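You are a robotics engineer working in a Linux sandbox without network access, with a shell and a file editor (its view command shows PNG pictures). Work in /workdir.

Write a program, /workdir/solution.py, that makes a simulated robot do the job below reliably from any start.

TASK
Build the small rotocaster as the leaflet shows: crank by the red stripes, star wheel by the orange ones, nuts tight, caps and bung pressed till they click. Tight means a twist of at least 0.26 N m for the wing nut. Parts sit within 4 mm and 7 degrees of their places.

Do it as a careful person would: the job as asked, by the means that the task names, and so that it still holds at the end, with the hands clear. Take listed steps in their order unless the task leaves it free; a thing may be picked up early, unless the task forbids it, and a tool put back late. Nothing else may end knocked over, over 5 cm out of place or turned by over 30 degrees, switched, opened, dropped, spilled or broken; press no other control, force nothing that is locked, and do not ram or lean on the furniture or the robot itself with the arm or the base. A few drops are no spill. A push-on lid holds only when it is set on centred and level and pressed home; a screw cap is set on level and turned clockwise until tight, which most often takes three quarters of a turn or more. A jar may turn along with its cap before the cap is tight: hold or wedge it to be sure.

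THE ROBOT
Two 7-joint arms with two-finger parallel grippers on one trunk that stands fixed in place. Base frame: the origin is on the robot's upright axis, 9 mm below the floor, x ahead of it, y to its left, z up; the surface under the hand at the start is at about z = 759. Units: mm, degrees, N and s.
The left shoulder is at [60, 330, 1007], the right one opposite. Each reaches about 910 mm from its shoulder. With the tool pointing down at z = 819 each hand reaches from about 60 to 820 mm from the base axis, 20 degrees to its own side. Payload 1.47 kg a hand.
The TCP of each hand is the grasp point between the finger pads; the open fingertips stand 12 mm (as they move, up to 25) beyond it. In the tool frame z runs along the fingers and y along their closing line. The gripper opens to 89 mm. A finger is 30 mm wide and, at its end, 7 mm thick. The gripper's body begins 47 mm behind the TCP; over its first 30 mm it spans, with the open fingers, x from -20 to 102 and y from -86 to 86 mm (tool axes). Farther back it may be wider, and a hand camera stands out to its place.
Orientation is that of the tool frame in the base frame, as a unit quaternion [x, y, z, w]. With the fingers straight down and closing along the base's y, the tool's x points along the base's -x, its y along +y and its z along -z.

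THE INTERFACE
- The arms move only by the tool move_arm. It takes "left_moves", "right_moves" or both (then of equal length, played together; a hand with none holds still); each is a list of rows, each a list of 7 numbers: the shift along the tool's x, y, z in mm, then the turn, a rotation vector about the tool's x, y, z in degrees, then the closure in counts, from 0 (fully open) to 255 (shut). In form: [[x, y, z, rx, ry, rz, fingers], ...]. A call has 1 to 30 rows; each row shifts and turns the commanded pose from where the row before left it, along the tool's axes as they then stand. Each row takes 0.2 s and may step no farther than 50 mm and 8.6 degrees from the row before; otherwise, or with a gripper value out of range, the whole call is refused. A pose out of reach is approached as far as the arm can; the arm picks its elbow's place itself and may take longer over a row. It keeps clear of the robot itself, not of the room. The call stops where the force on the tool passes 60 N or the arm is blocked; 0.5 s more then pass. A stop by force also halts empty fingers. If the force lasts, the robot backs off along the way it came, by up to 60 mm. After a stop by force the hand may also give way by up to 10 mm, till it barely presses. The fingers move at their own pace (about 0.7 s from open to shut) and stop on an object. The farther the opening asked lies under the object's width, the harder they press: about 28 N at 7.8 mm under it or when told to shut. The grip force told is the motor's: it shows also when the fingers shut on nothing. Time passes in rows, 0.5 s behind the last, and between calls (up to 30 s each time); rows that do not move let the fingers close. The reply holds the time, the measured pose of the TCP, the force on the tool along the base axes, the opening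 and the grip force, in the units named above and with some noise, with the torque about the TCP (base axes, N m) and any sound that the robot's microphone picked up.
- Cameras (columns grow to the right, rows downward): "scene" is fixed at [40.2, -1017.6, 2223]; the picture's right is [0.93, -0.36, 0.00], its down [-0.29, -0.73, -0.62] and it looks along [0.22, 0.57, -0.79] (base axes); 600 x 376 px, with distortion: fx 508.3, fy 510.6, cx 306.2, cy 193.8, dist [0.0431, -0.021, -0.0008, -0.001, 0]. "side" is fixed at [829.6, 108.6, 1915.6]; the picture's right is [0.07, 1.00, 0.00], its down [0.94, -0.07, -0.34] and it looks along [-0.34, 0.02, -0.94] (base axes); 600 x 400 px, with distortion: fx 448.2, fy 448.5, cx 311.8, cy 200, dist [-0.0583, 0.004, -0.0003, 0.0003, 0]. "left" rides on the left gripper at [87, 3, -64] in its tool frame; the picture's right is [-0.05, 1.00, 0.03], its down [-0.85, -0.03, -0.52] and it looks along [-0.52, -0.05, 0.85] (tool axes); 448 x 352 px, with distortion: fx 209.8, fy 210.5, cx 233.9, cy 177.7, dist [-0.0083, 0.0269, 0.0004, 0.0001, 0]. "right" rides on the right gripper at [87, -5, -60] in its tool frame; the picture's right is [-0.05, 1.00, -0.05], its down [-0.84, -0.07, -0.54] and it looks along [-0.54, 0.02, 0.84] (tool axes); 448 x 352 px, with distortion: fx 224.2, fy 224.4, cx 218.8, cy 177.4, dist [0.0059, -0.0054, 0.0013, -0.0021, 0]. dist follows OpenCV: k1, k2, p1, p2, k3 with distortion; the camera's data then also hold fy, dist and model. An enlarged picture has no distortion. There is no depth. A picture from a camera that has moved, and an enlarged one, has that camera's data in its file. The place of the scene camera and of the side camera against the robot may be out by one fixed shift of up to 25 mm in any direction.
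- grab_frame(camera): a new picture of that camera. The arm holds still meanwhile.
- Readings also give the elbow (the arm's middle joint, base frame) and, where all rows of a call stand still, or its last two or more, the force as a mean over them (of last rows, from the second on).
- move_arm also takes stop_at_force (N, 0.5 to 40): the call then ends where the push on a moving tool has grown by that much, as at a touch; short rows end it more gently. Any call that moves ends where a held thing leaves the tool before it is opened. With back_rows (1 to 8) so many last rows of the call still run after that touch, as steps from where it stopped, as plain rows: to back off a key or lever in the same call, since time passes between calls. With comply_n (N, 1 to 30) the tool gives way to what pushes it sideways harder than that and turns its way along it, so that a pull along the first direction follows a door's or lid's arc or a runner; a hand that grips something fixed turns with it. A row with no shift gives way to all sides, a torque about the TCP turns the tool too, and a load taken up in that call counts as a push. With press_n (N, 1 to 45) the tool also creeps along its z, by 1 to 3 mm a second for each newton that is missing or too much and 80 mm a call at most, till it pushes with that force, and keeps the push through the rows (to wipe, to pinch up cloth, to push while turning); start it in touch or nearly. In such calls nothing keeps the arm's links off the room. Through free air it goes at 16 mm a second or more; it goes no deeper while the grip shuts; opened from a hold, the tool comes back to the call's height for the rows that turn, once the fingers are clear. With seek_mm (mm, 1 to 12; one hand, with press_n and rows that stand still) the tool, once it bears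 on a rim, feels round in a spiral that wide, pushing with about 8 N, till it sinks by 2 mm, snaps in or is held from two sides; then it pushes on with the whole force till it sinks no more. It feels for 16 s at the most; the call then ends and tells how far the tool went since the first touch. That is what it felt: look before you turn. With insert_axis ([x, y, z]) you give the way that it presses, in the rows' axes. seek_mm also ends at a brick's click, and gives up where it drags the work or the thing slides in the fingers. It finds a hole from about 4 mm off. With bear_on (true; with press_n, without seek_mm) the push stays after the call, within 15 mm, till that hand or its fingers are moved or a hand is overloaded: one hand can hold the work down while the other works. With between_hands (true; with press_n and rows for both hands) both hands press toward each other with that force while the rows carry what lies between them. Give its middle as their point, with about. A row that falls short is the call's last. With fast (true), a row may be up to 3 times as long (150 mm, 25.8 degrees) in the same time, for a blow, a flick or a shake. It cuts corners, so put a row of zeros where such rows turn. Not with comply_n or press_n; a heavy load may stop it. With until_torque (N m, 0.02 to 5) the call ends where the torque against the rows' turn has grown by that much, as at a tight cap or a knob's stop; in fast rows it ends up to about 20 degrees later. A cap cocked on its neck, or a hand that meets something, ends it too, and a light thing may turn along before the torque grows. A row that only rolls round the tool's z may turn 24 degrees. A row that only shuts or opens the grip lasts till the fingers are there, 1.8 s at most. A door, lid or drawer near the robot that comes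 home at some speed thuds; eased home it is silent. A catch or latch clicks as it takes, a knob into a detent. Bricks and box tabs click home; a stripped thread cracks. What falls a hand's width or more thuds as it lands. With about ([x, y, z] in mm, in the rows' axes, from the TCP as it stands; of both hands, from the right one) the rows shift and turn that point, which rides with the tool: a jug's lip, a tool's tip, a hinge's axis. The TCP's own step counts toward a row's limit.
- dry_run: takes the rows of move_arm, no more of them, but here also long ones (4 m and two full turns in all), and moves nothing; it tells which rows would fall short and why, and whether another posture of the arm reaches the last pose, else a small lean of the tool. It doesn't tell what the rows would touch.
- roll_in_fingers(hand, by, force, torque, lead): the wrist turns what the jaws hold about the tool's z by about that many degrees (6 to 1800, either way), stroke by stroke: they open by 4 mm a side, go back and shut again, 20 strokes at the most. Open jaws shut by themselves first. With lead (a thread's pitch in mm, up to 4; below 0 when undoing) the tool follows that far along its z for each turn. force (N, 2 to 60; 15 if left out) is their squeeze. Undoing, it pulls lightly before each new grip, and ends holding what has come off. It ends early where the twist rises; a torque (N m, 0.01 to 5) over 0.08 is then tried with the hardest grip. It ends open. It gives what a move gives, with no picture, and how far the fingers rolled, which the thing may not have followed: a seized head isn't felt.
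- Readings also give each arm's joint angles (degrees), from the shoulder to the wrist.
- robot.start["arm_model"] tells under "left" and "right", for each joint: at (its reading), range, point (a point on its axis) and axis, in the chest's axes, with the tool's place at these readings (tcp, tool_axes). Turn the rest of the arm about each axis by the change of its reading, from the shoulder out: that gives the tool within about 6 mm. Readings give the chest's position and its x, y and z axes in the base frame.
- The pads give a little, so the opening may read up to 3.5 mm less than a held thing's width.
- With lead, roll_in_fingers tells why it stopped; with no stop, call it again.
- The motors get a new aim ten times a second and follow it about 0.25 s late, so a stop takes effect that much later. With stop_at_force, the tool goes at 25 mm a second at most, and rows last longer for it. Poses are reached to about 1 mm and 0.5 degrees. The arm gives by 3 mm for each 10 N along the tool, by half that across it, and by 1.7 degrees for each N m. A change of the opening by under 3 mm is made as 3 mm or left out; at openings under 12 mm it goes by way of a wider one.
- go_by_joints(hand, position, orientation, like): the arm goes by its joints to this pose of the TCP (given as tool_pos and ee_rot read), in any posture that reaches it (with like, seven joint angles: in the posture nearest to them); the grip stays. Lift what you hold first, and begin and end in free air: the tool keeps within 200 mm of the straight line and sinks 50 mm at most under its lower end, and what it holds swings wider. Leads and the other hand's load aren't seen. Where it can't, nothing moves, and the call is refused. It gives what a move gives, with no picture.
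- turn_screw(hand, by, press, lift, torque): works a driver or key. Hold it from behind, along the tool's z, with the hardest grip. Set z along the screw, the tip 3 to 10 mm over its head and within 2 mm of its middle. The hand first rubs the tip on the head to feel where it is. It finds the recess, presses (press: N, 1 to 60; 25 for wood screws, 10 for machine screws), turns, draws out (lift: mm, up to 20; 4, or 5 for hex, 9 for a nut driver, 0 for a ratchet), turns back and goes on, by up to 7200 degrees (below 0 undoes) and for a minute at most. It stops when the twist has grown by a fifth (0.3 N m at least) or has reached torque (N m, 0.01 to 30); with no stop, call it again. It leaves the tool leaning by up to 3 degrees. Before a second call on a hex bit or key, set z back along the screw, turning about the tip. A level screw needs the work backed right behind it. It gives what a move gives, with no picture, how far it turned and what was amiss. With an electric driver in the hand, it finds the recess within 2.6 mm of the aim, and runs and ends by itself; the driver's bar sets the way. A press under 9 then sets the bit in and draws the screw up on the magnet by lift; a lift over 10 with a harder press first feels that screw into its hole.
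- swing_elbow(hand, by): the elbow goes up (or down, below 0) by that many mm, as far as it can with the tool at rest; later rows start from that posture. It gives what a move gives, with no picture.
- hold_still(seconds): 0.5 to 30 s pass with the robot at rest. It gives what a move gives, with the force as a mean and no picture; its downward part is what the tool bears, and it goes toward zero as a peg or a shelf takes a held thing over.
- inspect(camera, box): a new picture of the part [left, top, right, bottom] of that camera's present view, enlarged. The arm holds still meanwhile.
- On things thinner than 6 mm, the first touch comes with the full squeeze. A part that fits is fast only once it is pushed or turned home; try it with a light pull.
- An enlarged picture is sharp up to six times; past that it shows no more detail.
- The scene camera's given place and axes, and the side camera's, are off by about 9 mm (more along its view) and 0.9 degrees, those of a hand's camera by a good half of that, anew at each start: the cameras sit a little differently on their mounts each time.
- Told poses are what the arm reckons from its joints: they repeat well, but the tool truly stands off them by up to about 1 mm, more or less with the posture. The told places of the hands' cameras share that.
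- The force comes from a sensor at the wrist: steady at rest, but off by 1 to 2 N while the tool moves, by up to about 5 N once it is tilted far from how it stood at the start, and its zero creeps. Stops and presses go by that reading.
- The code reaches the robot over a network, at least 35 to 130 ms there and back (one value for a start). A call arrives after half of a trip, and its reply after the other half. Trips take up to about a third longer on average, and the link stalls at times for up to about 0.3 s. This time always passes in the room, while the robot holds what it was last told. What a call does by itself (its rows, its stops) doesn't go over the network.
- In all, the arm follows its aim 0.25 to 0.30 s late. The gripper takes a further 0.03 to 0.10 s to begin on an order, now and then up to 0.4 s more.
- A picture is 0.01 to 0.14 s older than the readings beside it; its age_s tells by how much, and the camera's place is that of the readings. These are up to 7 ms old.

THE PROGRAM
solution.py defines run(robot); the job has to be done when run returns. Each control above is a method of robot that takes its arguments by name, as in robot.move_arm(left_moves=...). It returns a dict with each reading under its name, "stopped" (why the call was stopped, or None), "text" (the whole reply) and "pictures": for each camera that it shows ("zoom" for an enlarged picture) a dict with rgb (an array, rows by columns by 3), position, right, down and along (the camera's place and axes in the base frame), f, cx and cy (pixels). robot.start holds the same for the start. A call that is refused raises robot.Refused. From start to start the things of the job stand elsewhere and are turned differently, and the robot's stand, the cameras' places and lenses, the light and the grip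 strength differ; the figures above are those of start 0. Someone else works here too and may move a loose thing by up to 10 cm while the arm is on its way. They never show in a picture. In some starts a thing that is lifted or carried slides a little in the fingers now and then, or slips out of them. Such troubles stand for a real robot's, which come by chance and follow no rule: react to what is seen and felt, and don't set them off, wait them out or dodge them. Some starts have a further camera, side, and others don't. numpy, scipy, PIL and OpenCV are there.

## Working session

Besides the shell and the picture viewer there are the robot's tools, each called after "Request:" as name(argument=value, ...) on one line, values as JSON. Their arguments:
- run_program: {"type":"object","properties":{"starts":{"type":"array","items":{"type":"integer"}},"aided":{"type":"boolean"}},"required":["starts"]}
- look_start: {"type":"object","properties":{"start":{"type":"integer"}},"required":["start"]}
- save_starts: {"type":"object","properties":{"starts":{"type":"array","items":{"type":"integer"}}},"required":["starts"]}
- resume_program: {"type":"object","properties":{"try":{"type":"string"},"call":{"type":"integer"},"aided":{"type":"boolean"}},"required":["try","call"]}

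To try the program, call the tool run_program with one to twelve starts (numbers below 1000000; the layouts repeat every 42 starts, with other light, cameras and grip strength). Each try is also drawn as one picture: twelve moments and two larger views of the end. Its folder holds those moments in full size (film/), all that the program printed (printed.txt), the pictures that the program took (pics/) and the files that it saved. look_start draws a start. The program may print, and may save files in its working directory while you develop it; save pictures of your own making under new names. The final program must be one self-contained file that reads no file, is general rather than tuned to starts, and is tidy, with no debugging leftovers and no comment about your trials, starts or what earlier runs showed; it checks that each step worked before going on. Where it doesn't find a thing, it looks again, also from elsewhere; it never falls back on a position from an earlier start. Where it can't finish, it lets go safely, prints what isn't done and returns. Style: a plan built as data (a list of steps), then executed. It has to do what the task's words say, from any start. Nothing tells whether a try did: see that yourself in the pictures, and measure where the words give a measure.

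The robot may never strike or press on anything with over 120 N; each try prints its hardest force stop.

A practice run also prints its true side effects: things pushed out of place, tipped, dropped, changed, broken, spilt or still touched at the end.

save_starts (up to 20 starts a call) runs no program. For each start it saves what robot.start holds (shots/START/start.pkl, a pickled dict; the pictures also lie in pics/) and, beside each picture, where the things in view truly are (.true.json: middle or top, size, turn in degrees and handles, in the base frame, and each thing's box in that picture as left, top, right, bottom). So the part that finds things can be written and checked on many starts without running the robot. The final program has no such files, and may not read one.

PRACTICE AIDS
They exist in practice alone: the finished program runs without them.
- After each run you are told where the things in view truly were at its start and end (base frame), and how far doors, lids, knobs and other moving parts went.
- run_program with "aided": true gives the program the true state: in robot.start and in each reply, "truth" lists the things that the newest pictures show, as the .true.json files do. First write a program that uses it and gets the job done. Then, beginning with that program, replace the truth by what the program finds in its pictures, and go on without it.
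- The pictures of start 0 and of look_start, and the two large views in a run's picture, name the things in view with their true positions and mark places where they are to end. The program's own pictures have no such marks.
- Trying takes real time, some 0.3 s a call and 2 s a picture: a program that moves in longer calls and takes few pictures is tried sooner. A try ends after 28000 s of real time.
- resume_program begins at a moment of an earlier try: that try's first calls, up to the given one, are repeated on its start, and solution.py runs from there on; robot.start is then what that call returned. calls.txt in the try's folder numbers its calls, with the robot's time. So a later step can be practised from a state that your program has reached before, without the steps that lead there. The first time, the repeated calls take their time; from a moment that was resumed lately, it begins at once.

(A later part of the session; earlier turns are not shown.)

Request:
run_program(starts=[32,33,34,35,36,37,38,39,40,41])

```text
start 32: the program ran to its end; ended at 1778 s after 1052 calls; force stops 0; side effects: none; picture: runs/047_start32/film.png
truly, at the start (base frame, mm): caster base board middle [362.0, -43.0, 778.0], turned 89.0 degrees; upright middle [686.0, -342.0, 835.0], turned 168.0 degrees; frame rest middle [428.0, 527.0, 816.0], turned -14.0 degrees; upright middle [673.0, -400.0, 835.0], turned 168.0 degrees; frame rest middle [292.0, 518.0, 816.0], turned 142.0 degrees; striker peg middle [555.0, -629.0, 780.0], turned -55.0 degrees; outer frame middle [624.0, 337.0, 771.0], turned 114.0 degrees; inner frame middle [361.0, 252.0, 791.0], turned 83.0 degrees; star wheel middle [660.0, -460.0, 796.0], turned 78.0 degrees; crank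 middle [556.0, -155.0, 766.0], turned -38.0 degrees; lower mould half middle [510.0, -572.0, 770.0], turned 96.0 degrees; upper mould half middle [255.0, -554.0, 768.0], turned 85.0 degrees; clamp batten middle [371.0, -371.0, 762.0], turned -40.0 degrees; black bearing cap middle [582.0, -264.0, 764.0], turned -92.0 degrees; black bearing cap middle [252.0, -426.0, 764.0], turned 99.0 degrees; blue bearing cap middle [513.0, -460.0, 764.0], turned -152.0 degrees
truly, at the end (base frame, mm): caster base board middle [362.0, -43.0, 778.0], turned 89.0 degrees; upright middle [359.0, -173.0, 836.0], turned 179.0 degrees; frame rest middle [430.0, -45.0, 825.0], turned -91.0 degrees; upright middle [365.0, 86.0, 836.0], turned 179.0 degrees; frame rest middle [294.0, -43.0, 825.0], turned 89.0 degrees; striker peg middle [362.0, -22.0, 787.0], turned 33.0 degrees; outer frame middle [362.0, -34.0, 898.0], turned 89.0 degrees; inner frame middle [373.0, -45.0, 918.0], turned 89.0 degrees; star wheel middle [461.0, -47.0, 901.0], turned 89.0 degrees; crank middle [391.0, 124.0, 900.0], turned 89.0 degrees; lower mould half middle [363.0, -45.0, 903.0], turned 89.0 degrees; upper mould half middle [363.0, -45.0, 923.0], turned 88.0 degrees; clamp batten middle [362.0, -45.0, 938.0], turned -92.0 degrees; black bearing cap middle [365.0, 86.0, 909.0], turned -1.0 degrees; black bearing cap middle [359.0, -173.0, 909.0], turned 179.0 degrees; blue bearing cap middle [284.0, -43.0, 909.0], turned 90.0 degrees
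The rotocaster is built.

start 33: the program ran to its end; ended at 2067 s after 1226 calls; force stops 0; side effects: none; picture: runs/047_start33/film.png
truly, at the start (base frame, mm): caster base board middle [417.0, -128.0, 780.0], turned -176.0 degrees; upright middle [705.0, -332.0, 837.0], turned 175.0 degrees; frame rest middle [314.0, 509.0, 818.0], turned -179.0 degrees; upright middle [700.0, -391.0, 837.0], turned 175.0 degrees; frame rest middle [375.0, 449.0, 818.0], turned -167.0 degrees; striker peg middle [495.0, -472.0, 782.0], turned 43.0 degrees; outer frame middle [642.0, 235.0, 773.0], turned -81.0 degrees; inner frame middle [400.0, 186.0, 793.0], turned 111.0 degrees; star wheel middle [696.0, -451.0, 798.0], turned 85.0 degrees; crank middle [261.0, -603.0, 768.0], turned -169.0 degrees; lower mould half middle [483.0, -364.0, 772.0], turned 162.0 degrees; upper mould half middle [607.0, -631.0, 770.0], turned 137.0 degrees; clamp batten middle [287.0, -533.0, 764.0], turned 170.0 degrees; black bearing cap middle [285.0, -306.0, 766.0], turned 109.0 degrees; black bearing cap middle [529.0, -286.0, 766.0], turned 52.0 degrees; blue bearing cap middle [666.0, -173.0, 766.0], turned 62.0 degrees
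truly, at the end (base frame, mm): caster base board middle [417.0, -127.0, 780.0], turned -176.0 degrees; upright middle [289.0, -137.0, 838.0], turned -86.0 degrees; frame rest middle [422.0, -195.0, 827.0], turned 4.0 degrees; upright middle [545.0, -118.0, 838.0], turned -86.0 degrees; frame rest middle [412.0, -60.0, 827.0], turned -176.0 degrees; striker peg middle [395.0, -129.0, 789.0], turned -163.0 degrees; outer frame middle [406.0, -129.0, 899.0], turned -176.0 degrees; inner frame middle [416.0, -117.0, 919.0], turned -176.0 degrees; star wheel middle [409.0, -30.0, 903.0], turned 4.0 degrees; crank middle [247.0, -114.0, 901.0], turned -176.0 degrees; lower mould half middle [416.0, -128.0, 904.0], turned -176.0 degrees; upper mould half middle [417.0, -128.0, 924.0], turned -176.0 degrees; clamp batten middle [417.0, -128.0, 939.0], turned 4.0 degrees; black bearing cap middle [545.0, -118.0, 910.0], turned -85.0 degrees; black bearing cap middle [289.0, -137.0, 910.0], turned 95.0 degrees; blue bearing cap middle [422.0, -205.0, 910.0], turned -176.0 degrees
inner frame: the inner frame has slipped out of the fingers
plain-side upright's cap: the fingers missed the black cap
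plain-side upright's cap: no black cap lies so that it can be taken
crank: the crank has slipped out of the fingers
bung: the bung doesn't sit in its place
The rotocaster is built.

start 34: the program ran to its end; ended at 82 s after 40 calls; force stops 1, the hardest at 72 N; side effects: none; picture: runs/047_start34/film.png
truly, at the start (base frame, mm): caster base board middle [584.0, 3.0, 767.0], turned -172.0 degrees; upright middle [663.0, -252.0, 821.0], turned -173.0 degrees; frame rest middle [353.0, 444.0, 802.0], turned 72.0 degrees; upright middle [670.0, -308.0, 821.0], turned -173.0 degrees; frame rest middle [529.0, 515.0, 802.0], turned -168.0 degrees; striker peg middle [738.0, -481.0, 769.0], turned 164.0 degrees; outer frame middle [744.0, 306.0, 760.0], turned -2.0 degrees; inner frame middle [434.0, 210.0, 779.0], turned 53.0 degrees; star wheel middle [677.0, -365.0, 784.0], turned 97.0 degrees; crank middle [285.0, -563.0, 755.0], turned 96.0 degrees; lower mould half middle [400.0, -538.0, 760.0], turned -137.0 degrees; upper mould half middle [647.0, -648.0, 757.0], turned -120.0 degrees; clamp batten middle [475.0, -447.0, 752.0], turned -80.0 degrees; blue bearing cap middle [312.0, -372.0, 754.0], turned 63.0 degrees; blue bearing cap middle [623.0, -490.0, 754.0], turned -108.0 degrees; black bearing cap middle [595.0, -191.0, 754.0], turned 58.0 degrees
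truly, at the end (base frame, mm): caster base board middle [560.0, -12.0, 767.0], turned -170.0 degrees; upright middle [668.0, -272.0, 821.0], turned -173.0 degrees; frame rest middle [353.0, 444.0, 802.0], turned 72.0 degrees; upright middle [673.0, -321.0, 821.0], turned -173.0 degrees; frame rest middle [529.0, 515.0, 802.0], turned -168.0 degrees; striker peg middle [738.0, -481.0, 769.0], turned 164.0 degrees; outer frame middle [744.0, 306.0, 760.0], turned -2.0 degrees; inner frame middle [434.0, 210.0, 779.0], turned 53.0 degrees; star wheel middle [679.0, -375.0, 784.0], turned 97.0 degrees; crank middle [285.0, -563.0, 755.0], turned 96.0 degrees; lower mould half middle [400.0, -538.0, 760.0], turned -137.0 degrees; upper mould half middle [647.0, -648.0, 757.0], turned -120.0 degrees; clamp batten middle [475.0, -447.0, 752.0], turned -80.0 degrees; blue bearing cap middle [312.0, -372.0, 754.0], turned 63.0 degrees; blue bearing cap middle [623.0, -490.0, 754.0], turned -108.0 degrees; black bearing cap middle [595.0, -191.0, 754.0], turned 58.0 degrees
the right arm was held up on its way
Not done: nothing is built.

start 35: the program ran to its end; ended at 1918 s after 1178 calls; force stops 0; side effects: none; picture: runs/047_start35/film.png
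truly, at the start (base frame, mm): caster base board middle [509.0, 24.0, 777.0], turned -4.0 degrees; upright middle [823.0, -273.0, 837.0], turned 175.0 degrees; frame rest middle [434.0, 466.0, 816.0], turned 38.0 degrees; upright middle [818.0, -335.0, 837.0], turned 177.0 degrees; frame rest middle [578.0, 228.0, 816.0], turned -59.0 degrees; striker peg middle [660.0, -518.0, 779.0], turned -95.0 degrees; outer frame middle [793.0, 393.0, 769.0], turned -3.0 degrees; inner frame middle [397.0, 297.0, 790.0], turned 44.0 degrees; star wheel middle [656.0, -402.0, 777.0], turned 95.0 degrees; crank middle [722.0, -219.0, 764.0], turned -52.0 degrees; lower mould half middle [451.0, -478.0, 768.0], turned -145.0 degrees; upper mould half middle [515.0, -334.0, 766.0], turned -45.0 degrees; clamp batten middle [449.0, -217.0, 760.0], turned -78.0 degrees; black bearing cap middle [602.0, -515.0, 762.0], turned 55.0 degrees; black bearing cap middle [394.0, -367.0, 762.0], turned 168.0 degrees; blue bearing cap middle [520.0, -429.0, 762.0], turned 67.0 degrees
truly, at the end (base frame, mm): caster base board middle [509.0, 24.0, 777.0], turned -4.0 degrees; upright middle [373.0, 33.0, 838.0], turned -94.0 degrees; frame rest middle [514.0, 95.0, 826.0], turned -4.0 degrees; upright middle [644.0, 14.0, 838.0], turned -94.0 degrees; frame rest middle [504.0, -47.0, 826.0], turned -4.0 degrees; striker peg middle [532.0, 22.0, 786.0], turned -131.0 degrees; outer frame middle [520.0, 23.0, 902.0], turned -4.0 degrees; inner frame middle [509.0, 14.0, 924.0], turned -4.0 degrees; star wheel middle [502.0, -79.0, 906.0], turned 176.0 degrees; crank middle [685.0, -16.0, 904.0], turned -4.0 degrees; lower mould half middle [510.0, 24.0, 908.0], turned 176.0 degrees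; upper mould half middle [510.0, 24.0, 928.0], turned 176.0 degrees; clamp batten middle [510.0, 24.0, 945.0], turned 176.0 degrees; black bearing cap middle [373.0, 33.0, 914.0], turned 85.0 degrees; black bearing cap middle [644.0, 14.0, 914.0], turned 86.0 degrees; blue bearing cap middle [515.0, 105.0, 914.0], turned -4.0 degrees
orange-side frame cap: the fingers missed the blue cap
The rotocaster is built.

start 36: the program ran to its end; ended at 1884 s after 1103 calls; force stops 0; side effects: none; picture: runs/047_start36/film.png
truly, at the start (base frame, mm): caster base board middle [563.0, 76.0, 765.0], turned 80.0 degrees; upright middle [733.0, -181.0, 826.0], turned -178.0 degrees; frame rest middle [385.0, 569.0, 805.0], turned 173.0 degrees; upright middle [735.0, -245.0, 826.0], turned -178.0 degrees; frame rest middle [375.0, 666.0, 805.0], turned -126.0 degrees; striker peg middle [695.0, -446.0, 767.0], turned -171.0 degrees; outer frame middle [692.0, 527.0, 757.0], turned 81.0 degrees; inner frame middle [393.0, 378.0, 779.0], turned -177.0 degrees; star wheel middle [656.0, -358.0, 765.0], turned 52.0 degrees; crank middle [460.0, -521.0, 752.0], turned 95.0 degrees; lower mould half middle [362.0, -5.0, 757.0], turned 95.0 degrees; upper mould half middle [420.0, -332.0, 754.0], turned 9.0 degrees; clamp batten middle [321.0, -400.0, 748.0], turned 142.0 degrees; black bearing cap middle [348.0, -160.0, 750.0], turned -174.0 degrees; black bearing cap middle [524.0, -358.0, 750.0], turned -165.0 degrees; blue bearing cap middle [572.0, -314.0, 750.0], turned 132.0 degrees
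truly, at the end (base frame, mm): caster base board middle [563.0, 76.0, 765.0], turned 80.0 degrees; upright middle [539.0, -59.0, 827.0], turned 170.0 degrees; frame rest middle [634.0, 63.0, 815.0], turned 80.0 degrees; upright middle [587.0, 211.0, 827.0], turned 170.0 degrees; frame rest middle [492.0, 89.0, 815.0], turned 80.0 degrees; outer frame middle [565.0, 86.0, 892.0], turned 80.0 degrees; inner frame middle [573.0, 73.0, 914.0], turned 80.0 degrees; star wheel middle [665.0, 57.0, 896.0], turned 80.0 degrees; crank middle [622.0, 247.0, 894.0], turned 80.0 degrees; lower mould half middle [563.0, 75.0, 898.0], turned 80.0 degrees; upper mould half middle [563.0, 75.0, 919.0], turned 80.0 degrees; clamp batten middle [563.0, 75.0, 935.0], turned 79.0 degrees; black bearing cap middle [587.0, 211.0, 904.0], turned -10.0 degrees; black bearing cap middle [539.0, -59.0, 904.0], turned 170.0 degrees; blue bearing cap middle [481.0, 90.0, 904.0], turned 80.0 degrees; blue bearing cap middle [644.0, 61.0, 904.0], turned -100.0 degrees
The rotocaster is built.

start 37: the program ran to its end; ended at 1943 s after 1147 calls; force stops 0; side effects: none; picture: runs/047_start37/film.png
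truly, at the start (base frame, mm): caster base board middle [478.0, 37.0, 775.0], turned -5.0 degrees; upright middle [642.0, -211.0, 836.0], turned 174.0 degrees; frame rest middle [469.0, 525.0, 815.0], turned -32.0 degrees; upright middle [635.0, -275.0, 836.0], turned 174.0 degrees; frame rest middle [332.0, 486.0, 815.0], turned -43.0 degrees; striker peg middle [738.0, -373.0, 778.0], turned 66.0 degrees; outer frame middle [670.0, 479.0, 768.0], turned -90.0 degrees; inner frame middle [404.0, 332.0, 789.0], turned -110.0 degrees; star wheel middle [629.0, -339.0, 795.0], turned 84.0 degrees; crank middle [360.0, -435.0, 762.0], turned 115.0 degrees; lower mould half middle [432.0, -315.0, 767.0], turned -123.0 degrees; upper mould half middle [516.0, -549.0, 764.0], turned -20.0 degrees; clamp batten middle [341.0, -203.0, 758.0], turned 87.0 degrees; black bearing cap middle [400.0, -232.0, 760.0], turned 32.0 degrees; black bearing cap middle [528.0, -431.0, 760.0], turned 167.0 degrees; blue bearing cap middle [475.0, -457.0, 760.0], turned 83.0 degrees
truly, at the end (base frame, mm): caster base board middle [479.0, 37.0, 775.0], turned -5.0 degrees; upright middle [342.0, 49.0, 837.0], turned -95.0 degrees; frame rest middle [472.0, -34.0, 825.0], turned 174.0 degrees; upright middle [616.0, 24.0, 837.0], turned -95.0 degrees; frame rest middle [486.0, 109.0, 825.0], turned -5.0 degrees; striker peg middle [501.0, 35.0, 785.0], turned 64.0 degrees; outer frame middle [490.0, 36.0, 903.0], turned -5.0 degrees; inner frame middle [478.0, 27.0, 924.0], turned -6.0 degrees; star wheel middle [469.0, -66.0, 907.0], turned 175.0 degrees; crank middle [655.0, -8.0, 905.0], turned -5.0 degrees; lower mould half middle [479.0, 38.0, 908.0], turned 174.0 degrees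; upper mould half middle [479.0, 39.0, 929.0], turned -6.0 degrees; clamp batten middle [479.0, 38.0, 946.0], turned -6.0 degrees; black bearing cap middle [616.0, 24.0, 915.0], turned -96.0 degrees; black bearing cap middle [342.0, 49.0, 915.0], turned 85.0 degrees; blue bearing cap middle [487.0, 119.0, 915.0], turned -6.0 degrees
The rotocaster is built.

start 38: the program ran to its end; ended at 1847 s after 1146 calls; force stops 0; side effects: none; picture: runs/047_start38/film.png
truly, at the start (base frame, mm): caster base board middle [538.0, -96.0, 768.0], turned 14.0 degrees; upright middle [688.0, -257.0, 825.0], turned 173.0 degrees; frame rest middle [458.0, 493.0, 806.0], turned 73.0 degrees; upright middle [680.0, -316.0, 825.0], turned 175.0 degrees; frame rest middle [295.0, 486.0, 806.0], turned 98.0 degrees; striker peg middle [490.0, -446.0, 770.0], turned 61.0 degrees; outer frame middle [801.0, 333.0, 761.0], turned 27.0 degrees; inner frame middle [399.0, 245.0, 781.0], turned -75.0 degrees; star wheel middle [756.0, -461.0, 768.0], turned -45.0 degrees; crank middle [295.0, -169.0, 756.0], turned 142.0 degrees; lower mould half middle [463.0, -568.0, 760.0], turned 133.0 degrees; upper mould half middle [626.0, -523.0, 758.0], turned -12.0 degrees; clamp batten middle [362.0, -464.0, 752.0], turned 16.0 degrees; black bearing cap middle [708.0, -543.0, 754.0], turned -136.0 degrees; black bearing cap middle [529.0, -308.0, 754.0], turned 114.0 degrees; blue bearing cap middle [444.0, -494.0, 757.0], turned -109.0 degrees
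truly, at the end (base frame, mm): caster base board middle [538.0, -96.0, 768.0], turned 14.0 degrees; upright middle [664.0, -64.0, 826.0], turned -76.0 degrees; frame rest middle [521.0, -30.0, 815.0], turned 14.0 degrees; upright middle [412.0, -128.0, 826.0], turned 104.0 degrees; frame rest middle [554.0, -161.0, 815.0], turned -166.0 degrees; striker peg middle [559.0, -90.0, 777.0], turned 90.0 degrees; outer frame middle [549.0, -93.0, 888.0], turned 14.0 degrees; inner frame middle [541.0, -105.0, 908.0], turned 14.0 degrees; star wheel middle [563.0, -190.0, 892.0], turned -166.0 degrees; crank middle [710.0, -80.0, 890.0], turned 14.0 degrees; lower mould half middle [539.0, -94.0, 893.0], turned -166.0 degrees; upper mould half middle [539.0, -95.0, 913.0], turned 14.0 degrees; clamp batten middle [538.0, -95.0, 929.0], turned -166.0 degrees; black bearing cap middle [664.0, -64.0, 899.0], turned -76.0 degrees; black bearing cap middle [412.0, -128.0, 899.0], turned 103.0 degrees; blue bearing cap middle [558.0, -171.0, 899.0], turned 14.0 degrees
red-side upright's cap: the black cap isn't where it was
The rotocaster is built.

start 39: the program ran to its end; ended at 1903 s after 1132 calls; force stops 0; side effects: none; picture: runs/047_start39/film.png
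truly, at the start (base frame, mm): caster base board middle [427.0, 40.0, 776.0], turned 74.0 degrees; upright middle [677.0, -236.0, 835.0], turned -167.0 degrees; frame rest middle [315.0, 509.0, 815.0], turned -8.0 degrees; upright middle [691.0, -296.0, 835.0], turned -167.0 degrees; frame rest middle [451.0, 580.0, 815.0], turned -157.0 degrees; striker peg middle [520.0, -554.0, 778.0], turned 131.0 degrees; outer frame middle [636.0, 488.0, 769.0], turned -99.0 degrees; inner frame middle [368.0, 382.0, 790.0], turned -88.0 degrees; star wheel middle [705.0, -357.0, 795.0], turned 103.0 degrees; crank middle [660.0, -564.0, 763.0], turned 125.0 degrees; lower mould half middle [509.0, -256.0, 768.0], turned -105.0 degrees; upper mould half middle [319.0, -526.0, 765.0], turned 176.0 degrees; clamp batten middle [410.0, -385.0, 759.0], turned -157.0 degrees; black bearing cap middle [599.0, -283.0, 761.0], turned -50.0 degrees; black bearing cap middle [286.0, -288.0, 761.0], turned -41.0 degrees; blue bearing cap middle [345.0, -218.0, 761.0], turned 33.0 degrees
truly, at the end (base frame, mm): caster base board middle [427.0, 40.0, 776.0], turned 74.0 degrees; upright middle [389.0, -89.0, 836.0], turned 164.0 degrees; frame rest middle [360.0, 60.0, 825.0], turned -106.0 degrees; upright middle [465.0, 169.0, 836.0], turned 164.0 degrees; frame rest middle [495.0, 21.0, 825.0], turned -107.0 degrees; striker peg middle [433.0, 62.0, 786.0], turned -161.0 degrees; outer frame middle [430.0, 52.0, 900.0], turned 74.0 degrees; inner frame middle [437.0, 38.0, 921.0], turned 73.0 degrees; star wheel middle [524.0, 13.0, 904.0], turned -106.0 degrees; crank middle [503.0, 202.0, 902.0], turned 74.0 degrees; lower mould half middle [426.0, 41.0, 906.0], turned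 -106.0 degrees; upper mould half middle [426.0, 41.0, 926.0], turned 74.0 degrees; clamp batten middle [426.0, 42.0, 942.0], turned -107.0 degrees; black bearing cap middle [389.0, -89.0, 912.0], turned 164.0 degrees; black bearing cap middle [465.0, 169.0, 912.0], turned -17.0 degrees; blue bearing cap middle [505.0, 19.0, 912.0], turned -106.0 degrees
outer frame: the outer frame has slipped out of the fingers
upper mould: the upper mould has slipped out of the fingers
The rotocaster is built.

start 40: the program ran to its end; ended at 2168 s after 1250 calls; force stops 0; side effects: none; picture: runs/047_start40/film.png
truly, at the start (base frame, mm): caster base board middle [557.0, 77.0, 773.0], turned -9.0 degrees; upright middle [854.0, -314.0, 831.0], turned 141.0 degrees; frame rest middle [651.0, 450.0, 811.0], turned -169.0 degrees; upright middle [816.0, -361.0, 831.0], turned 141.0 degrees; frame rest middle [512.0, 543.0, 811.0], turned 139.0 degrees; striker peg middle [302.0, -417.0, 775.0], turned -176.0 degrees; outer frame middle [904.0, 418.0, 766.0], turned 56.0 degrees; inner frame middle [503.0, 337.0, 786.0], turned -94.0 degrees; star wheel middle [650.0, -419.0, 773.0], turned -45.0 degrees; crank middle [520.0, -252.0, 761.0], turned -52.0 degrees; lower mould half middle [610.0, -158.0, 765.0], turned -141.0 degrees; upper mould half middle [477.0, -409.0, 763.0], turned 80.0 degrees; clamp batten middle [606.0, -538.0, 757.0], turned -105.0 degrees; blue bearing cap middle [569.0, -408.0, 759.0], turned -98.0 degrees; blue bearing cap middle [512.0, -86.0, 759.0], turned 43.0 degrees; black bearing cap middle [447.0, -327.0, 759.0], turned 132.0 degrees
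truly, at the end (base frame, mm): caster base board middle [557.0, 77.0, 773.0], turned -9.0 degrees; upright middle [427.0, 96.0, 832.0], turned -99.0 degrees; frame rest middle [547.0, 9.0, 821.0], turned 171.0 degrees; upright middle [687.0, 57.0, 832.0], turned -99.0 degrees; frame rest middle [568.0, 145.0, 821.0], turned 171.0 degrees; striker peg middle [579.0, 73.0, 782.0], turned 152.0 degrees; outer frame middle [568.0, 75.0, 895.0], turned -9.0 degrees; inner frame middle [556.0, 68.0, 915.0], turned -9.0 degrees; star wheel middle [543.0, -21.0, 898.0], turned 171.0 degrees; crank middle [724.0, 25.0, 897.0], turned -9.0 degrees; lower mould half middle [557.0, 78.0, 900.0], turned -9.0 degrees; upper mould half middle [557.0, 77.0, 920.0], turned -9.0 degrees; clamp batten middle [558.0, 77.0, 936.0], turned 171.0 degrees; blue bearing cap middle [427.0, 96.0, 906.0], turned 81.0 degrees; blue bearing cap middle [687.0, 57.0, 906.0], turned -99.0 degrees; black bearing cap middle [569.0, 155.0, 906.0], turned -8.0 degrees
outer frame: the outer frame has slipped out of the fingers
The rotocaster is built.

start 41: the program ran to its end; ended at 1734 s after 1065 calls; force stops 1, the hardest at 60 N; side effects: none; picture: runs/047_start41/film.png
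truly, at the start (base frame, mm): caster base board middle [469.0, 39.0, 767.0], turned -82.0 degrees; upright middle [628.0, -258.0, 826.0], turned -178.0 degrees; frame rest middle [305.0, 534.0, 806.0], turned 128.0 degrees; upright middle [630.0, -319.0, 826.0], turned 3.0 degrees; frame rest middle [558.0, 469.0, 806.0], turned 157.0 degrees; striker peg middle [830.0, -421.0, 770.0], turned -2.0 degrees; outer frame middle [788.0, 400.0, 760.0], turned 79.0 degrees; inner frame middle [335.0, 389.0, 781.0], turned 84.0 degrees; star wheel middle [632.0, -381.0, 786.0], turned 92.0 degrees; crank middle [351.0, -483.0, 755.0], turned -80.0 degrees; lower mould half middle [586.0, -543.0, 759.0], turned 53.0 degrees; upper mould half middle [671.0, -58.0, 757.0], turned -101.0 degrees; clamp batten middle [435.0, -247.0, 751.0], turned -167.0 degrees; black bearing cap middle [501.0, -314.0, 753.0], turned -65.0 degrees; black bearing cap middle [527.0, -171.0, 753.0], turned -9.0 degrees; blue bearing cap middle [235.0, -218.0, 756.0], turned 91.0 degrees
truly, at the end (base frame, mm): caster base board middle [469.0, 39.0, 767.0], turned -82.0 degrees; upright middle [487.0, -92.0, 827.0], turned -172.0 degrees; frame rest middle [401.0, 31.0, 815.0], turned -82.0 degrees; upright middle [452.0, 170.0, 827.0], turned -172.0 degrees; frame rest middle [538.0, 48.0, 815.0], turned -83.0 degrees; striker peg middle [473.0, 17.0, 777.0], turned -82.0 degrees; outer frame middle [471.0, 30.0, 890.0], turned -82.0 degrees; inner frame middle [460.0, 40.0, 911.0], turned -82.0 degrees; star wheel middle [370.0, 28.0, 893.0], turned 97.0 degrees; crank middle [466.0, -134.0, 891.0], turned -83.0 degrees; lower mould half middle [471.0, 41.0, 895.0], turned -82.0 degrees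; upper mould half middle [471.0, 40.0, 915.0], turned 97.0 degrees; clamp batten middle [471.0, 41.0, 931.0], turned -83.0 degrees; black bearing cap middle [487.0, -92.0, 901.0], turned -172.0 degrees; black bearing cap middle [452.0, 170.0, 901.0], turned 7.0 degrees; blue bearing cap middle [391.0, 30.0, 901.0], turned 98.0 degrees
The rotocaster is built.
```

View /workdir/runs/047_start34/film.png

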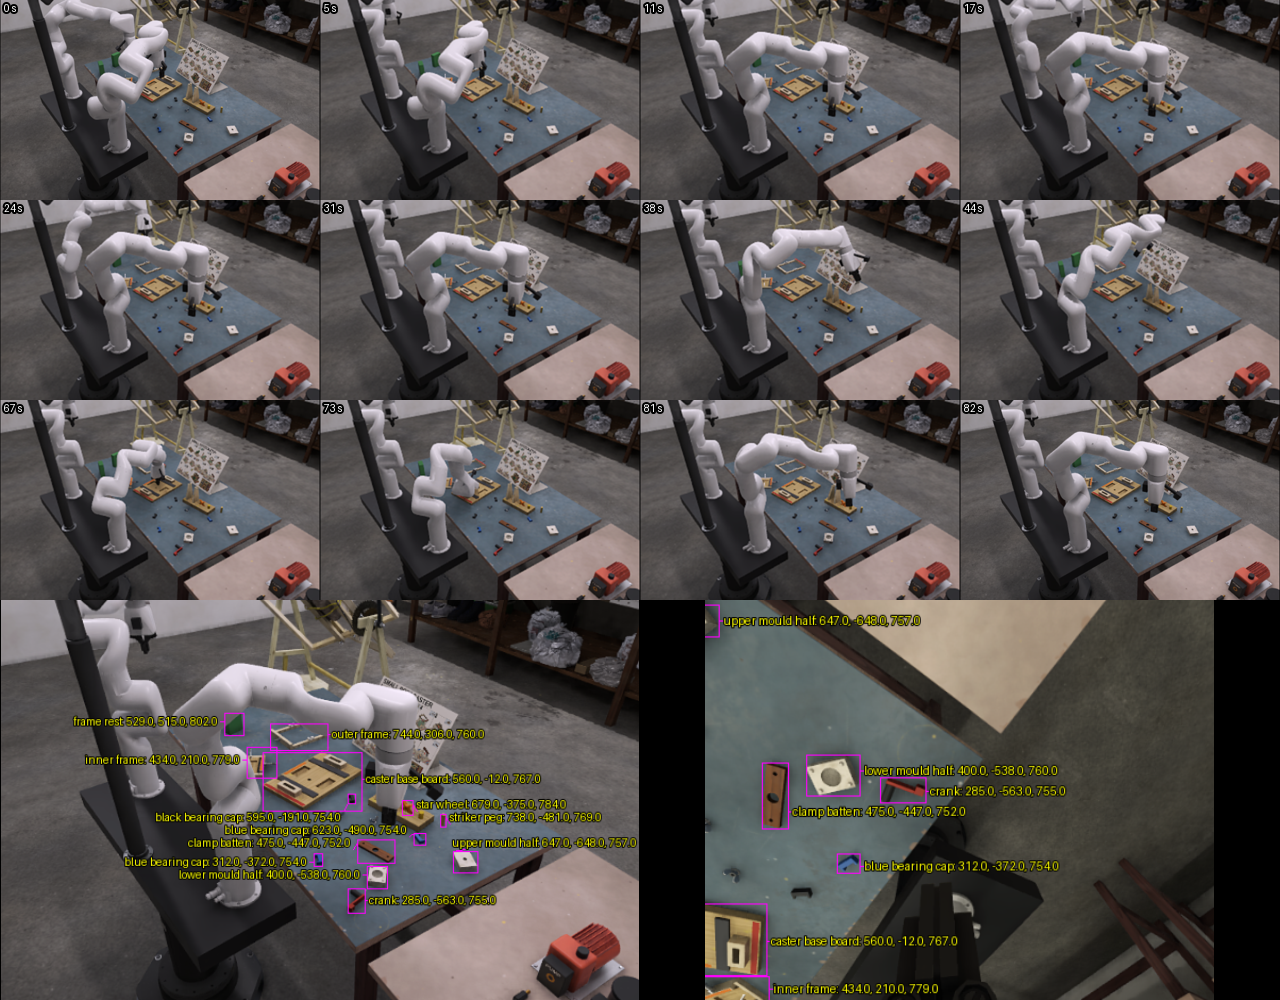

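```bash
cd /workdir && cp solution.py /tmp/solution_047.py && rm -rf /tmp/src_047 && cp -r src /tmp/src_047 && cut -c1-260 runs/047_start34/calls.txt; ls runs/047_start34/pics | grep png; cat src/f_survey.py
```

```text
1 1.3 s move_arm
2 5.0 s go_by_joints
3 6.1 s move_arm
4 9.7 s go_by_joints
5 11.2 s move_arm
6 13.6 s go_by_joints
7 13.7 s grab_frame
8 17.4 s go_by_joints
9 17.5 s grab_frame
10 22.0 s go_by_joints
11 22.0 s grab_frame
12 24.4 s go_by_joints
13 24.5 s grab_frame
14 27.5 s go_by_joints
15 27.5 s grab_frame
16 30.7 s go_by_joints
17 32.2 s move_arm
18 34.5 s go_by_joints
19 34.6 s grab_frame
20 38.3 s go_by_joints
21 38.4 s grab_frame
22 42.8 s go_by_joints
23 42.9 s grab_frame
24 44.4 s go_by_joints
25 44.5 s grab_frame
26 46.6 s go_by_joints
27 46.6 s grab_frame
28 66.9 s go_by_joints
29 67.0 s inspect
30 69.3 s go_by_joints
31 69.4 s inspect
32 71.2 s go_by_joints
33 71.3 s inspect
34 73.3 s go_by_joints
35 73.4 s inspect
36 74.8 s go_by_joints
37 76.2 s move_arm
38 77.5 s move_arm
39 81.2 s go_by_joints
40 82.3 s go_by_joints
000_left.png
000_right.png
000_scene.png
000_side.png
009_left.png
012_left.png
014_left.png
017_left.png
019_left.png
024_right.png
027_right.png
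029_right.png
032_right.png
034_right.png
037_zoom.png
039_zoom.png
041_zoom.png
044_zoom.png
# ---------------------------------------------------------------------------
# Looking over the bench
# ---------------------------------------------------------------------------

# Where the cameras look down from, each as (x, y to the arm's own side, roll).
FIRST_LOOK = [(350, 500, -45), (600, 575, 45), (550, 425, -90), (600, 125, -90), (500, 125, -45)]
SECOND_LOOK = [(450, 550, 90), (720, 450, -45), (700, 220, 0), (450, 275, 0), (350, 80, 45)]
# Close views, each as (roll, lean sideways, lean outward).
CLOSE_LOOKS = [(-90, 18, -8), (0, 0, -38), (90, -18, -8)]
CALIBRATION_LOOKS = [(-135, 0, 0), (-90, 32, 0), (-45, 0, -15), (0, 0, -40), (45, -32, 0), (90, 0, 20), (135, 0, -10)]
TALL_PARTS = ["inner frame", "rest", "upright"]
GROUNDS = {"board": 21, "rack": 26}  # what else a fallen part may lie on, and how high
CREDIBLE, FAINT = 0.36, 0.12
TUMBLES = sorted(Rotation.create_group("O").as_matrix(), key=np.trace, reverse=True)


def looking_down(arm, eye, roll):
    """The tool pose that has the camera at the eye, or as near as it gets, looking about straight down."""
    R = turn(Z * (heading(eye - arm.shoulder) + arm.outward * roll)) @ tool_axes(0, Y * -30)
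    return arm.within_reach(arm.with_camera_at(eye, R))


def look_over(bench, places):
    views = []
    for arm in sorted(bench.arms, key=lambda arm: arm is not bench.active):
        arm.set_gap(0)
        for x, y, roll in places:
            bench.travel(arm, looking_down(arm, np.array([x, y * arm.outward, bench.table + 440]), roll))
            views.append(arm.picture())
    return views


def ranked(shape, poses, views, screens, kind):
    """(merit, pose) for each of the poses once it is fitted to all views; the best comes first."""
    results, slack = [], 5 + shape.radius / 12
    for T in poses:
        T = fit(shape, T, views, on_table(0.6 * slack, min(10, 400 / shape.radius)), screens, slack)
        usual = max(T[2, :3] @ R @ up for R in kind.symmetry for up in kind.ups) > 0.95
        results.append((merit(shape, T, views, screens) * (1 if usual else 0.85), T))
    return sorted(results, key=lambda result: -result[0])


def calibrate(bench, views, caution):
    """Fits the board's place, the kit's size, the table's height, the cameras' mounts and the joints' errors together.

    The greater the caution, the nearer the table stays to its height so far, and the arms to what is told of them.
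    """
    board, sightings = bench.placed["board"], []
    for view in views:
        T, screens = board.pose, bench.screens(board)
        for slack in (25, 8):
            T = fit(board.shape, T, [view], np.array([1, 1, 1, 0.1, 0.1, 0.1]) * slack / 2.5, screens, slack)
        points = board.shape.points[visible_edges(view, board.shape, T, screens)[0]]
        if len(points) > 350 and support(board.shape, T, [view], screens) > 0.68:
            weight = view.grain(board.middle) / (0.2 + 0.001 * np.linalg.norm(view.eye - board.middle))
            sightings.append((view, points[::30] / bench.scale, view.project(carry(T, points[::30])), weight))
    spread = np.r_[40, 40, 12, 10, 0.2, np.tile([5, 5, 6, 0.5, 0.5, 0.5] + [0.004] * 7, 2)]

    def unpack(x):
        x = x * spread
        arms = {arm: (nudged(arm.told_mount, own[:6]), own[6:]) for arm, own in zip(bench.arms, x[5:].reshape(2, -1))}
        return nudged(board.pose, [*x[:3], 0, 0, x[3]]), bench.scale + x[4], arms

    def camera(view, mount, joint_errors):
        return nudged(view.told, view.jacobian @ joint_errors) @ mount

    def misses(x):
        T, scale, arms = unpack(x)
        return np.concatenate([x * caution] + [
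            (view.project(carry(T, points * scale), camera(view, *arms[view.arm])) - pixels).ravel() * weight
            for view, points, pixels, weight in sightings])

    rough = least_squares(misses, 0 * spread, loss="soft_l1", x_scale="jac", max_nfev=30).x
    best = least_squares(misses, rough, loss="cauchy", f_scale=2, x_scale="jac", max_nfev=15).x
    board.pose, bench.scale, arms = unpack(best)
    board.shape, bench.table = bench.shape("board"), board.pose[2, 3]
    for arm in bench.arms:
        arm.adopt(*arms[arm])
    for view in views:
        view.carrier, view.mount = camera(view, np.eye(4), view.arm.joint_errors), view.arm.mount


def find_board(bench, views):
    """Finds the board while neither its size nor the table's height is known."""
    shape, kind, best = bench.shape("board"), Kind(1, "red", SINGLE), (0.25, None, None)
    for view in sorted(views, key=lambda view: -(view.palette["wood"] * view.palette.over_table).sum())[:4]:
        for T in distinct(spot(view, shape, kind, [Z], [bench.table], []), shape, kind, 3):
            for slack in (25, 10):
                T = fit(shape, T, [view], [slack / 2, slack / 2, slack, 0.5, 0.5, 2], slack=slack)
            best = max(best, (merit(shape, T, [view], []), T, view.eye), key=lambda entry: entry[0])
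    _, T, eye = best
    if T is not None:
        bench.scale = (eye[2] - bench.table) / (eye[2] - T[2, 3])
        T = pose(eye + (T[:3, 3] - eye) * bench.scale, turn(Z * heading(T[:3, 0])))
        bench.placed["board"] = bench.add("board", T)
        calibrate(bench, views, caution=3)
    return T is not None


def map_table(bench, views):
    """Notes where bare table was seen."""
    points = cell_points(bench.table)
    for view in views:
        pixels = view.project(points)
        bare = view.palette["table"] * view.palette.over_table * ~blind(view, [])
        bench.bare = np.maximum(bench.bare, sample(bare, pixels) * view.shows(pixels))


def find_leaflet(bench, views):
    """Finds the leaflet, and its size, by the gap that its foot leaves in the bare table."""
    map_table(bench, views)
    evidence, best = np.float32(bench.bare > 0.5), (-np.inf,)
    paint(evidence, footprint(bench.placed["board"]), 0.6)
    for yaw, size in itertools.product(range(-30, 31, 2), np.arange(0.9, 1.11, 0.02)):
        offsets = np.dstack([*(np.indices((121, 121)) - 60) * CELL]) @ turn(Z * yaw)[:2, :2] / size
        ahead, beside = offsets[..., 0], np.abs(offsets[..., 1]) - 207
        foot = (ahead > 0) & (ahead < 180) & (beside < 0)
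        zones = [(-1, foot), (-0.5, foot & (ahead < 30)), (-0.5, foot & (ahead < 90) & (beside > -30)),
                 (1, (np.abs(ahead + 15) < 15) & (beside < 0)),
                 (1, (np.abs(ahead - 45) < 45) & (np.abs(beside - 15) < 15))]
        scores = cv2.filter2D(evidence, -1, sum(weight * zone / zone.sum() for weight, zone in zones))
        best = max(best, (*cv2.minMaxLoc(scores)[1::2], yaw, size))
    _, at, yaw, bench.leaflet_size = best
    T = pose(cell_points(bench.table)[at[::-1]], turn(Z * yaw))
    bench.add("leaflet", fit(bench.shape("leaflet"), T, views, on_table(4, 1), bench.screens(), 7))


def find_rack(bench, views):
    shape, kind, screens = bench.shape("full rack"), Kind(1, "wood", SINGLE), bench.screens()
    trials = [trial for view in views for trial in spot(view, shape, kind, [Z], [bench.table], screens)]
    for score, T in ranked(shape, distinct(trials, shape, kind, 4), views, screens, kind)[:1]:
        if score > CREDIBLE:
            bench.add("rack", T)


def candidates(bench, name, views, thorough=False):
    """(merit, pose) for all that looks like this part and is no other known thing; the best comes first."""
    shape, kind, outline, results = bench.shape(name), KINDS[name], bench.table_outline(), []
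    for rack in bench.named("rack"):
        places = [rack.pose @ bench.sized(T) for part, T in RACK_PLACES if part == name]
        results += [(1.3 * score, T) for score, T in ranked(shape, places, views, bench.screens(), kind)]
    if thorough or sum(score > CREDIBLE for score, _ in results) < kind.count:
        for ground in [None] + [thing for thing in bench.present() if thorough and thing.name in GROUNDS]:
            level = bench.table + (GROUNDS[ground.name] * bench.scale if ground else 0)
            screens, ups = bench.screens(ground), kind.ups + kind.odd_ups * thorough
            trials = [(score, T) for view in views for score, T in spot(view, shape, kind, ups, [level], screens)
                      if ground_under(bench, carry(T, shape.middle)) is ground
                      and cv2.pointPolygonTest(outline, carry(T, shape.middle)[:2].tolist(), False) > 0]
            results += ranked(shape, distinct(trials, shape, kind, 4 * kind.count + 3), views, bench.screens(), kind)
    return sorted([(score * trust(bench, carry(T, shape.middle)), T) for score, T in results],
                  key=lambda result: -result[0])


def ground_under(bench, point):
    """The board or the rack, if the point lies over it."""
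    for thing in bench.present():
        if (thing.name in GROUNDS
                and (np.abs(carry(inverse(thing.pose), point)) < thing.shape.vertices.max(0))[:2].all()):
            return thing
    return None


def on_board(bench, point):
    return ground_under(bench, point) is bench.placed["board"]


def trust(bench, point):
    """How far to believe that a part lies there: less among the board's many edges, and after each letdown."""
    return 0.6 ** (on_board(bench, point) + sum(np.linalg.norm(point - other) < 25 for other in bench.letdowns))


def missing(bench):
    return [name for name, kind in KINDS.items() if len(bench.named(name)) < kind.count]


def is_new(bench, name, T):
    middle = carry(T, bench.shape(name).middle)
    return name in missing(bench) and all(
        np.linalg.norm(middle - other.middle) > min(other.shape.radius, 40) for other in bench.named(name))


def find_parts(bench, views, names):
    """Adds the parts that the views show and that are not known yet."""
    if not bench.named("rack"):
        find_rack(bench, views)
    for name in names:
        for score, T in candidates(bench, name, views):
            if score > CREDIBLE and is_new(bench, name, T):
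                bench.add(name, T)


def close_ups(bench, arm, points, looks, distance, margin):
    """Yields enlarged pictures of the points from several sides."""
    middle, obstacles = (points.min(0) + points.max(0)) / 2, bench.obstacles()
    arm.set_gap(0)
    for roll, sideways, outward in looks:
        R = turn(Z * arm.bearing(pose(middle))) @ tool_axes(roll, (sideways, outward, 0))
        T = arm.with_camera_at(middle - distance * R @ unit([-0.3, 0, 1]), R)
        for _ in range(2):
            T = arm.within_reach(T)
            T = shifted(T, Z * obstacles.rise(arm, shifted(T, -12 * Z), hand_points(0)))
        if arm.posture(T) is not None:
            bench.travel(arm, T)
            yield arm.look(points, margin)


def take_bearings(bench, least_support):
    """Calibrates the hand cameras on the board; returns the views of the whole bench, or None if they don't agree."""
    bench.forget()
    views = look_over(bench, FIRST_LOOK)
    if not find_board(bench, views):
        views += look_over(bench, SECOND_LOOK)
        if not find_board(bench, views):
            return None
    find_leaflet(bench, views)
    find_parts(bench, views, TALL_PARTS)
    board = bench.placed["board"]
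    close = [view for arm in sorted(bench.arms, key=lambda arm: arm is not bench.active)
             for view in close_ups(bench, arm, board.corners, CALIBRATION_LOOKS, 170, 1.0)]
    for caution in (1, 0.25):
        calibrate(bench, views + close, caution)
    return views if support(board.shape, board.pose, close, bench.screens(board)) > least_support else None


def survey(bench):
    """Finds everything on the bench."""
    for arm in bench.arms:
        arm.move(shifted(arm.aim, Z * max(1080 - arm.aim[2, 3], 1)))
        arm.rejoin(arm.parking)
    views = take_bearings(bench, 0.7) or take_bearings(bench, 0.55) or take_bearings(bench, 0.35)
    if not views:
        raise Trouble("the base board can't be made out")
    del bench.things[1:]
    find_leaflet(bench, views)
    find_parts(bench, views, KINDS)
    for thing in bench.things:
        if thing.name in KINDS:
            paint(bench.bare, footprint(thing, 15), 1)
    for name in missing(bench):
        views += search(bench, name, views)


def nearest_arm(bench, point):
    return min(bench.arms, key=lambda arm: np.linalg.norm(point - arm.shoulder) - 120 * (arm is bench.active))


def guesses(thing):
    """Yields poses round the thing's own, which may be bettered meanwhile: on each of its faces, and shaken."""
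    random, middle = np.random.default_rng(0), pose(thing.shape.middle)
    for _ in range(3):
        yield from [thing.pose @ middle @ pose(R=R) @ inverse(middle) for R in TUMBLES]
        for wildness in [0.1, 0.3, 1, 1, 3, 3] * 6:
            shake = random.normal(0, np.repeat([6 * min(wildness, 1), 40 * wildness], 3))
            yield nudged(thing.pose @ middle, shake) @ inverse(middle)


def look_round(bench, thing):
    """Close views of a thing from several sides."""
    around = thing.middle + (thing.shape.radius + 25) * np.vstack([np.eye(3), -np.eye(3)])
    return list(close_ups(bench, nearest_arm(bench, thing.middle), around, CLOSE_LOOKS, 150 + thing.shape.radius, 1.3))


def examine(bench, thing, views=None):
    """Works out from several sides how a thing lies, be that askew; returns the merit of that."""
    shape, screens, best, hope = thing.shape, bench.screens(thing), 0.0, 0.05
    views = views or look_round(bench, thing)
    for count, T in enumerate(guesses(thing), 1):
        for slack in (10, 3):
            T = fit(shape, T, views, np.repeat([0.4, 25 / shape.radius], 3) * slack, screens, slack)
        score = merit(shape, T, views, screens)
        hope = max(hope, score)
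        if score > best and carry(T, shape.vertices)[:, 2].min() > bench.table - 3:
            best, thing.pose = score, T
        if hope < count / 480 or (count >= len(TUMBLES) and best > CREDIBLE
                                  and support(shape, thing.pose, views, screens) > 0.75):
            break
    thing.examined = True
    return best * min(support(shape, thing.pose, views, screens) / 0.62, 1) ** 2


def blue_spread(view, drawing):
    """How far the blue in the leaflet's view from above spreads across the page and up it, or None."""
    across, up = np.meshgrid(np.arange(-85, 85, 0.5), np.arange(-60, 60, 0.5))
    logs = np.log(sample(cv2.GaussianBlur(view.rgb, (0, 0), 1), view.project(
        carry(drawing, np.dstack([across, up, 0 * up])))) + 8)
    brightness, blueness = logs.mean(-1), logs[..., 2] - logs[..., 0]
    paper = brightness > np.percentile(brightness, 75)
    brightness, blueness = brightness - np.median(brightness[paper]), blueness - np.median(blueness[paper])
    inked = cv2.morphologyEx(np.uint8(brightness < -0.35), cv2.MORPH_OPEN, np.ones((11, 11)))
    for left, low, width, height, area in cv2.connectedComponentsWithStats(inked)[2][1:]:
        if 150 < width < 270 and 105 < height < 170 and area > 0.7 * width * height:
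            inside = cv2.blur(blueness, (5, 5))[low + 4:low + height - 4, left + 4:left + width - 20]
            blue = np.argwhere(inside > max(0.15, 0.4 * inside.max()))
            return blue.std(0)[::-1] if len(blue) > 60 else None
    return None


def read_leaflet(bench):
    """Which caps the leaflet shows on the uprights, and which on the outer frame."""
    leaflet = bench.named("leaflet")[0]
    drawing = leaflet.pose @ np.diag([*[bench.leaflet_size] * 3, 1]) @ TOP_VIEW
    arms = sorted(bench.arms, key=lambda arm: arm is not nearest_arm(bench, drawing[:3, 3]))
    for (lean, aside), arm in itertools.product([(25, 0), (35, 25), (35, -25), (10, 0)], arms):
        R = turn(Z * (heading(leaflet.pose[:3, 0]) + aside)) @ tool_axes(arm.outward * 90, Y * -(lean + 15))
        T = bench.over(arm, arm.with_camera_at(drawing[:3, 3] - 400 * R @ unit([-0.3, 0, 1]), R), 0)
        if arm.posture(T) is not None:
            arm.set_gap(0)
            bench.travel(arm, T)
            spread = blue_spread(arm.look(carry(drawing, box(170, 120, 1).vertices), 1.05), drawing)
            if spread is not None and spread.max() > max(3 * spread.min(), 30):
                return ("blue cap", "black cap") if spread[0] > spread[1] else ("black cap", "blue cap")
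    raise Trouble("the leaflet can't be read")


def take_stock(bench, views, sought=None):
    """Follows the loose things that the views show to have left their places, but for the sought ones."""
    for thing in bench.present():
        screens = bench.screens(thing)
        plain = [view for view in views if exposure(view, thing.shape, thing.pose, screens) > 0.4]
        if plain and not thing.host and thing.name in KINDS:
            T = fit(thing.shape, thing.pose, plain, on_table(3), screens, 6)
            if support(thing.shape, T, plain, screens) < 0.4 and merit(thing.shape, T, plain, screens) < 0.25:
                bench.things.remove(thing)
    find_parts(bench, views, [name for name in missing(bench) if name != sought])


def search(bench, name, known_views=(), near=None):
    """Searches for a part, first near where it was last; returns the new views."""
    views, rejected = [], []
    for places in (None, SECOND_LOOK, FIRST_LOOK):
        if name not in missing(bench):
            break
        if places:
            views += look_over(bench, places)
        elif near is not None:
            ground = [*near[:2], bench.table] + 200 * np.array([X, -X, Y, -Y])
            views += close_ups(bench, nearest_arm(bench, near), ground, CLOSE_LOOKS, 400, 3)
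        if views:
            take_stock(bench, views, name)
        found = candidates(bench, name, [*known_views, *views], thorough=True)
        tried = len(rejected)
        for score, T in found:
            middle = carry(T, bench.shape(name).middle)
            fresh = all(np.linalg.norm(middle - point) > 20 for point in rejected)
            if score > FAINT and fresh and len(rejected) < tried + 2 and is_new(bench, name, T):
                thing = bench.add(name, T)
                if examine(bench, thing) > CREDIBLE * (1.4 if on_board(bench, middle) else 1):
                    continue
                thing.pose, thing.examined = T, False
                if score < CREDIBLE:
                    bench.things.remove(thing)
                    rejected.append(middle)
    bench.letdowns += rejected
    return views


def find_build(bench):
    """Finds the board again, with all that is built on it."""
    board, kind = bench.placed["board"], Kind(1, "red", SINGLE)
    views = list(close_ups(bench, nearest_arm(bench, board.middle), board.corners, CLOSE_LOOKS, 450, 3))
    trials = [trial for view in views for trial in spot(view, board.shape, kind, [Z], [board.corners[:, 2].min()], [])]
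    score, T = ranked(board.shape, [board.pose, *distinct(trials, board.shape, kind, 4)], views, [], kind)[0]
    if score < FAINT:
        raise Trouble("the base board can't be made out")
    bench.shift(board, T)
    board.examined = True
    take_stock(bench, views)
```

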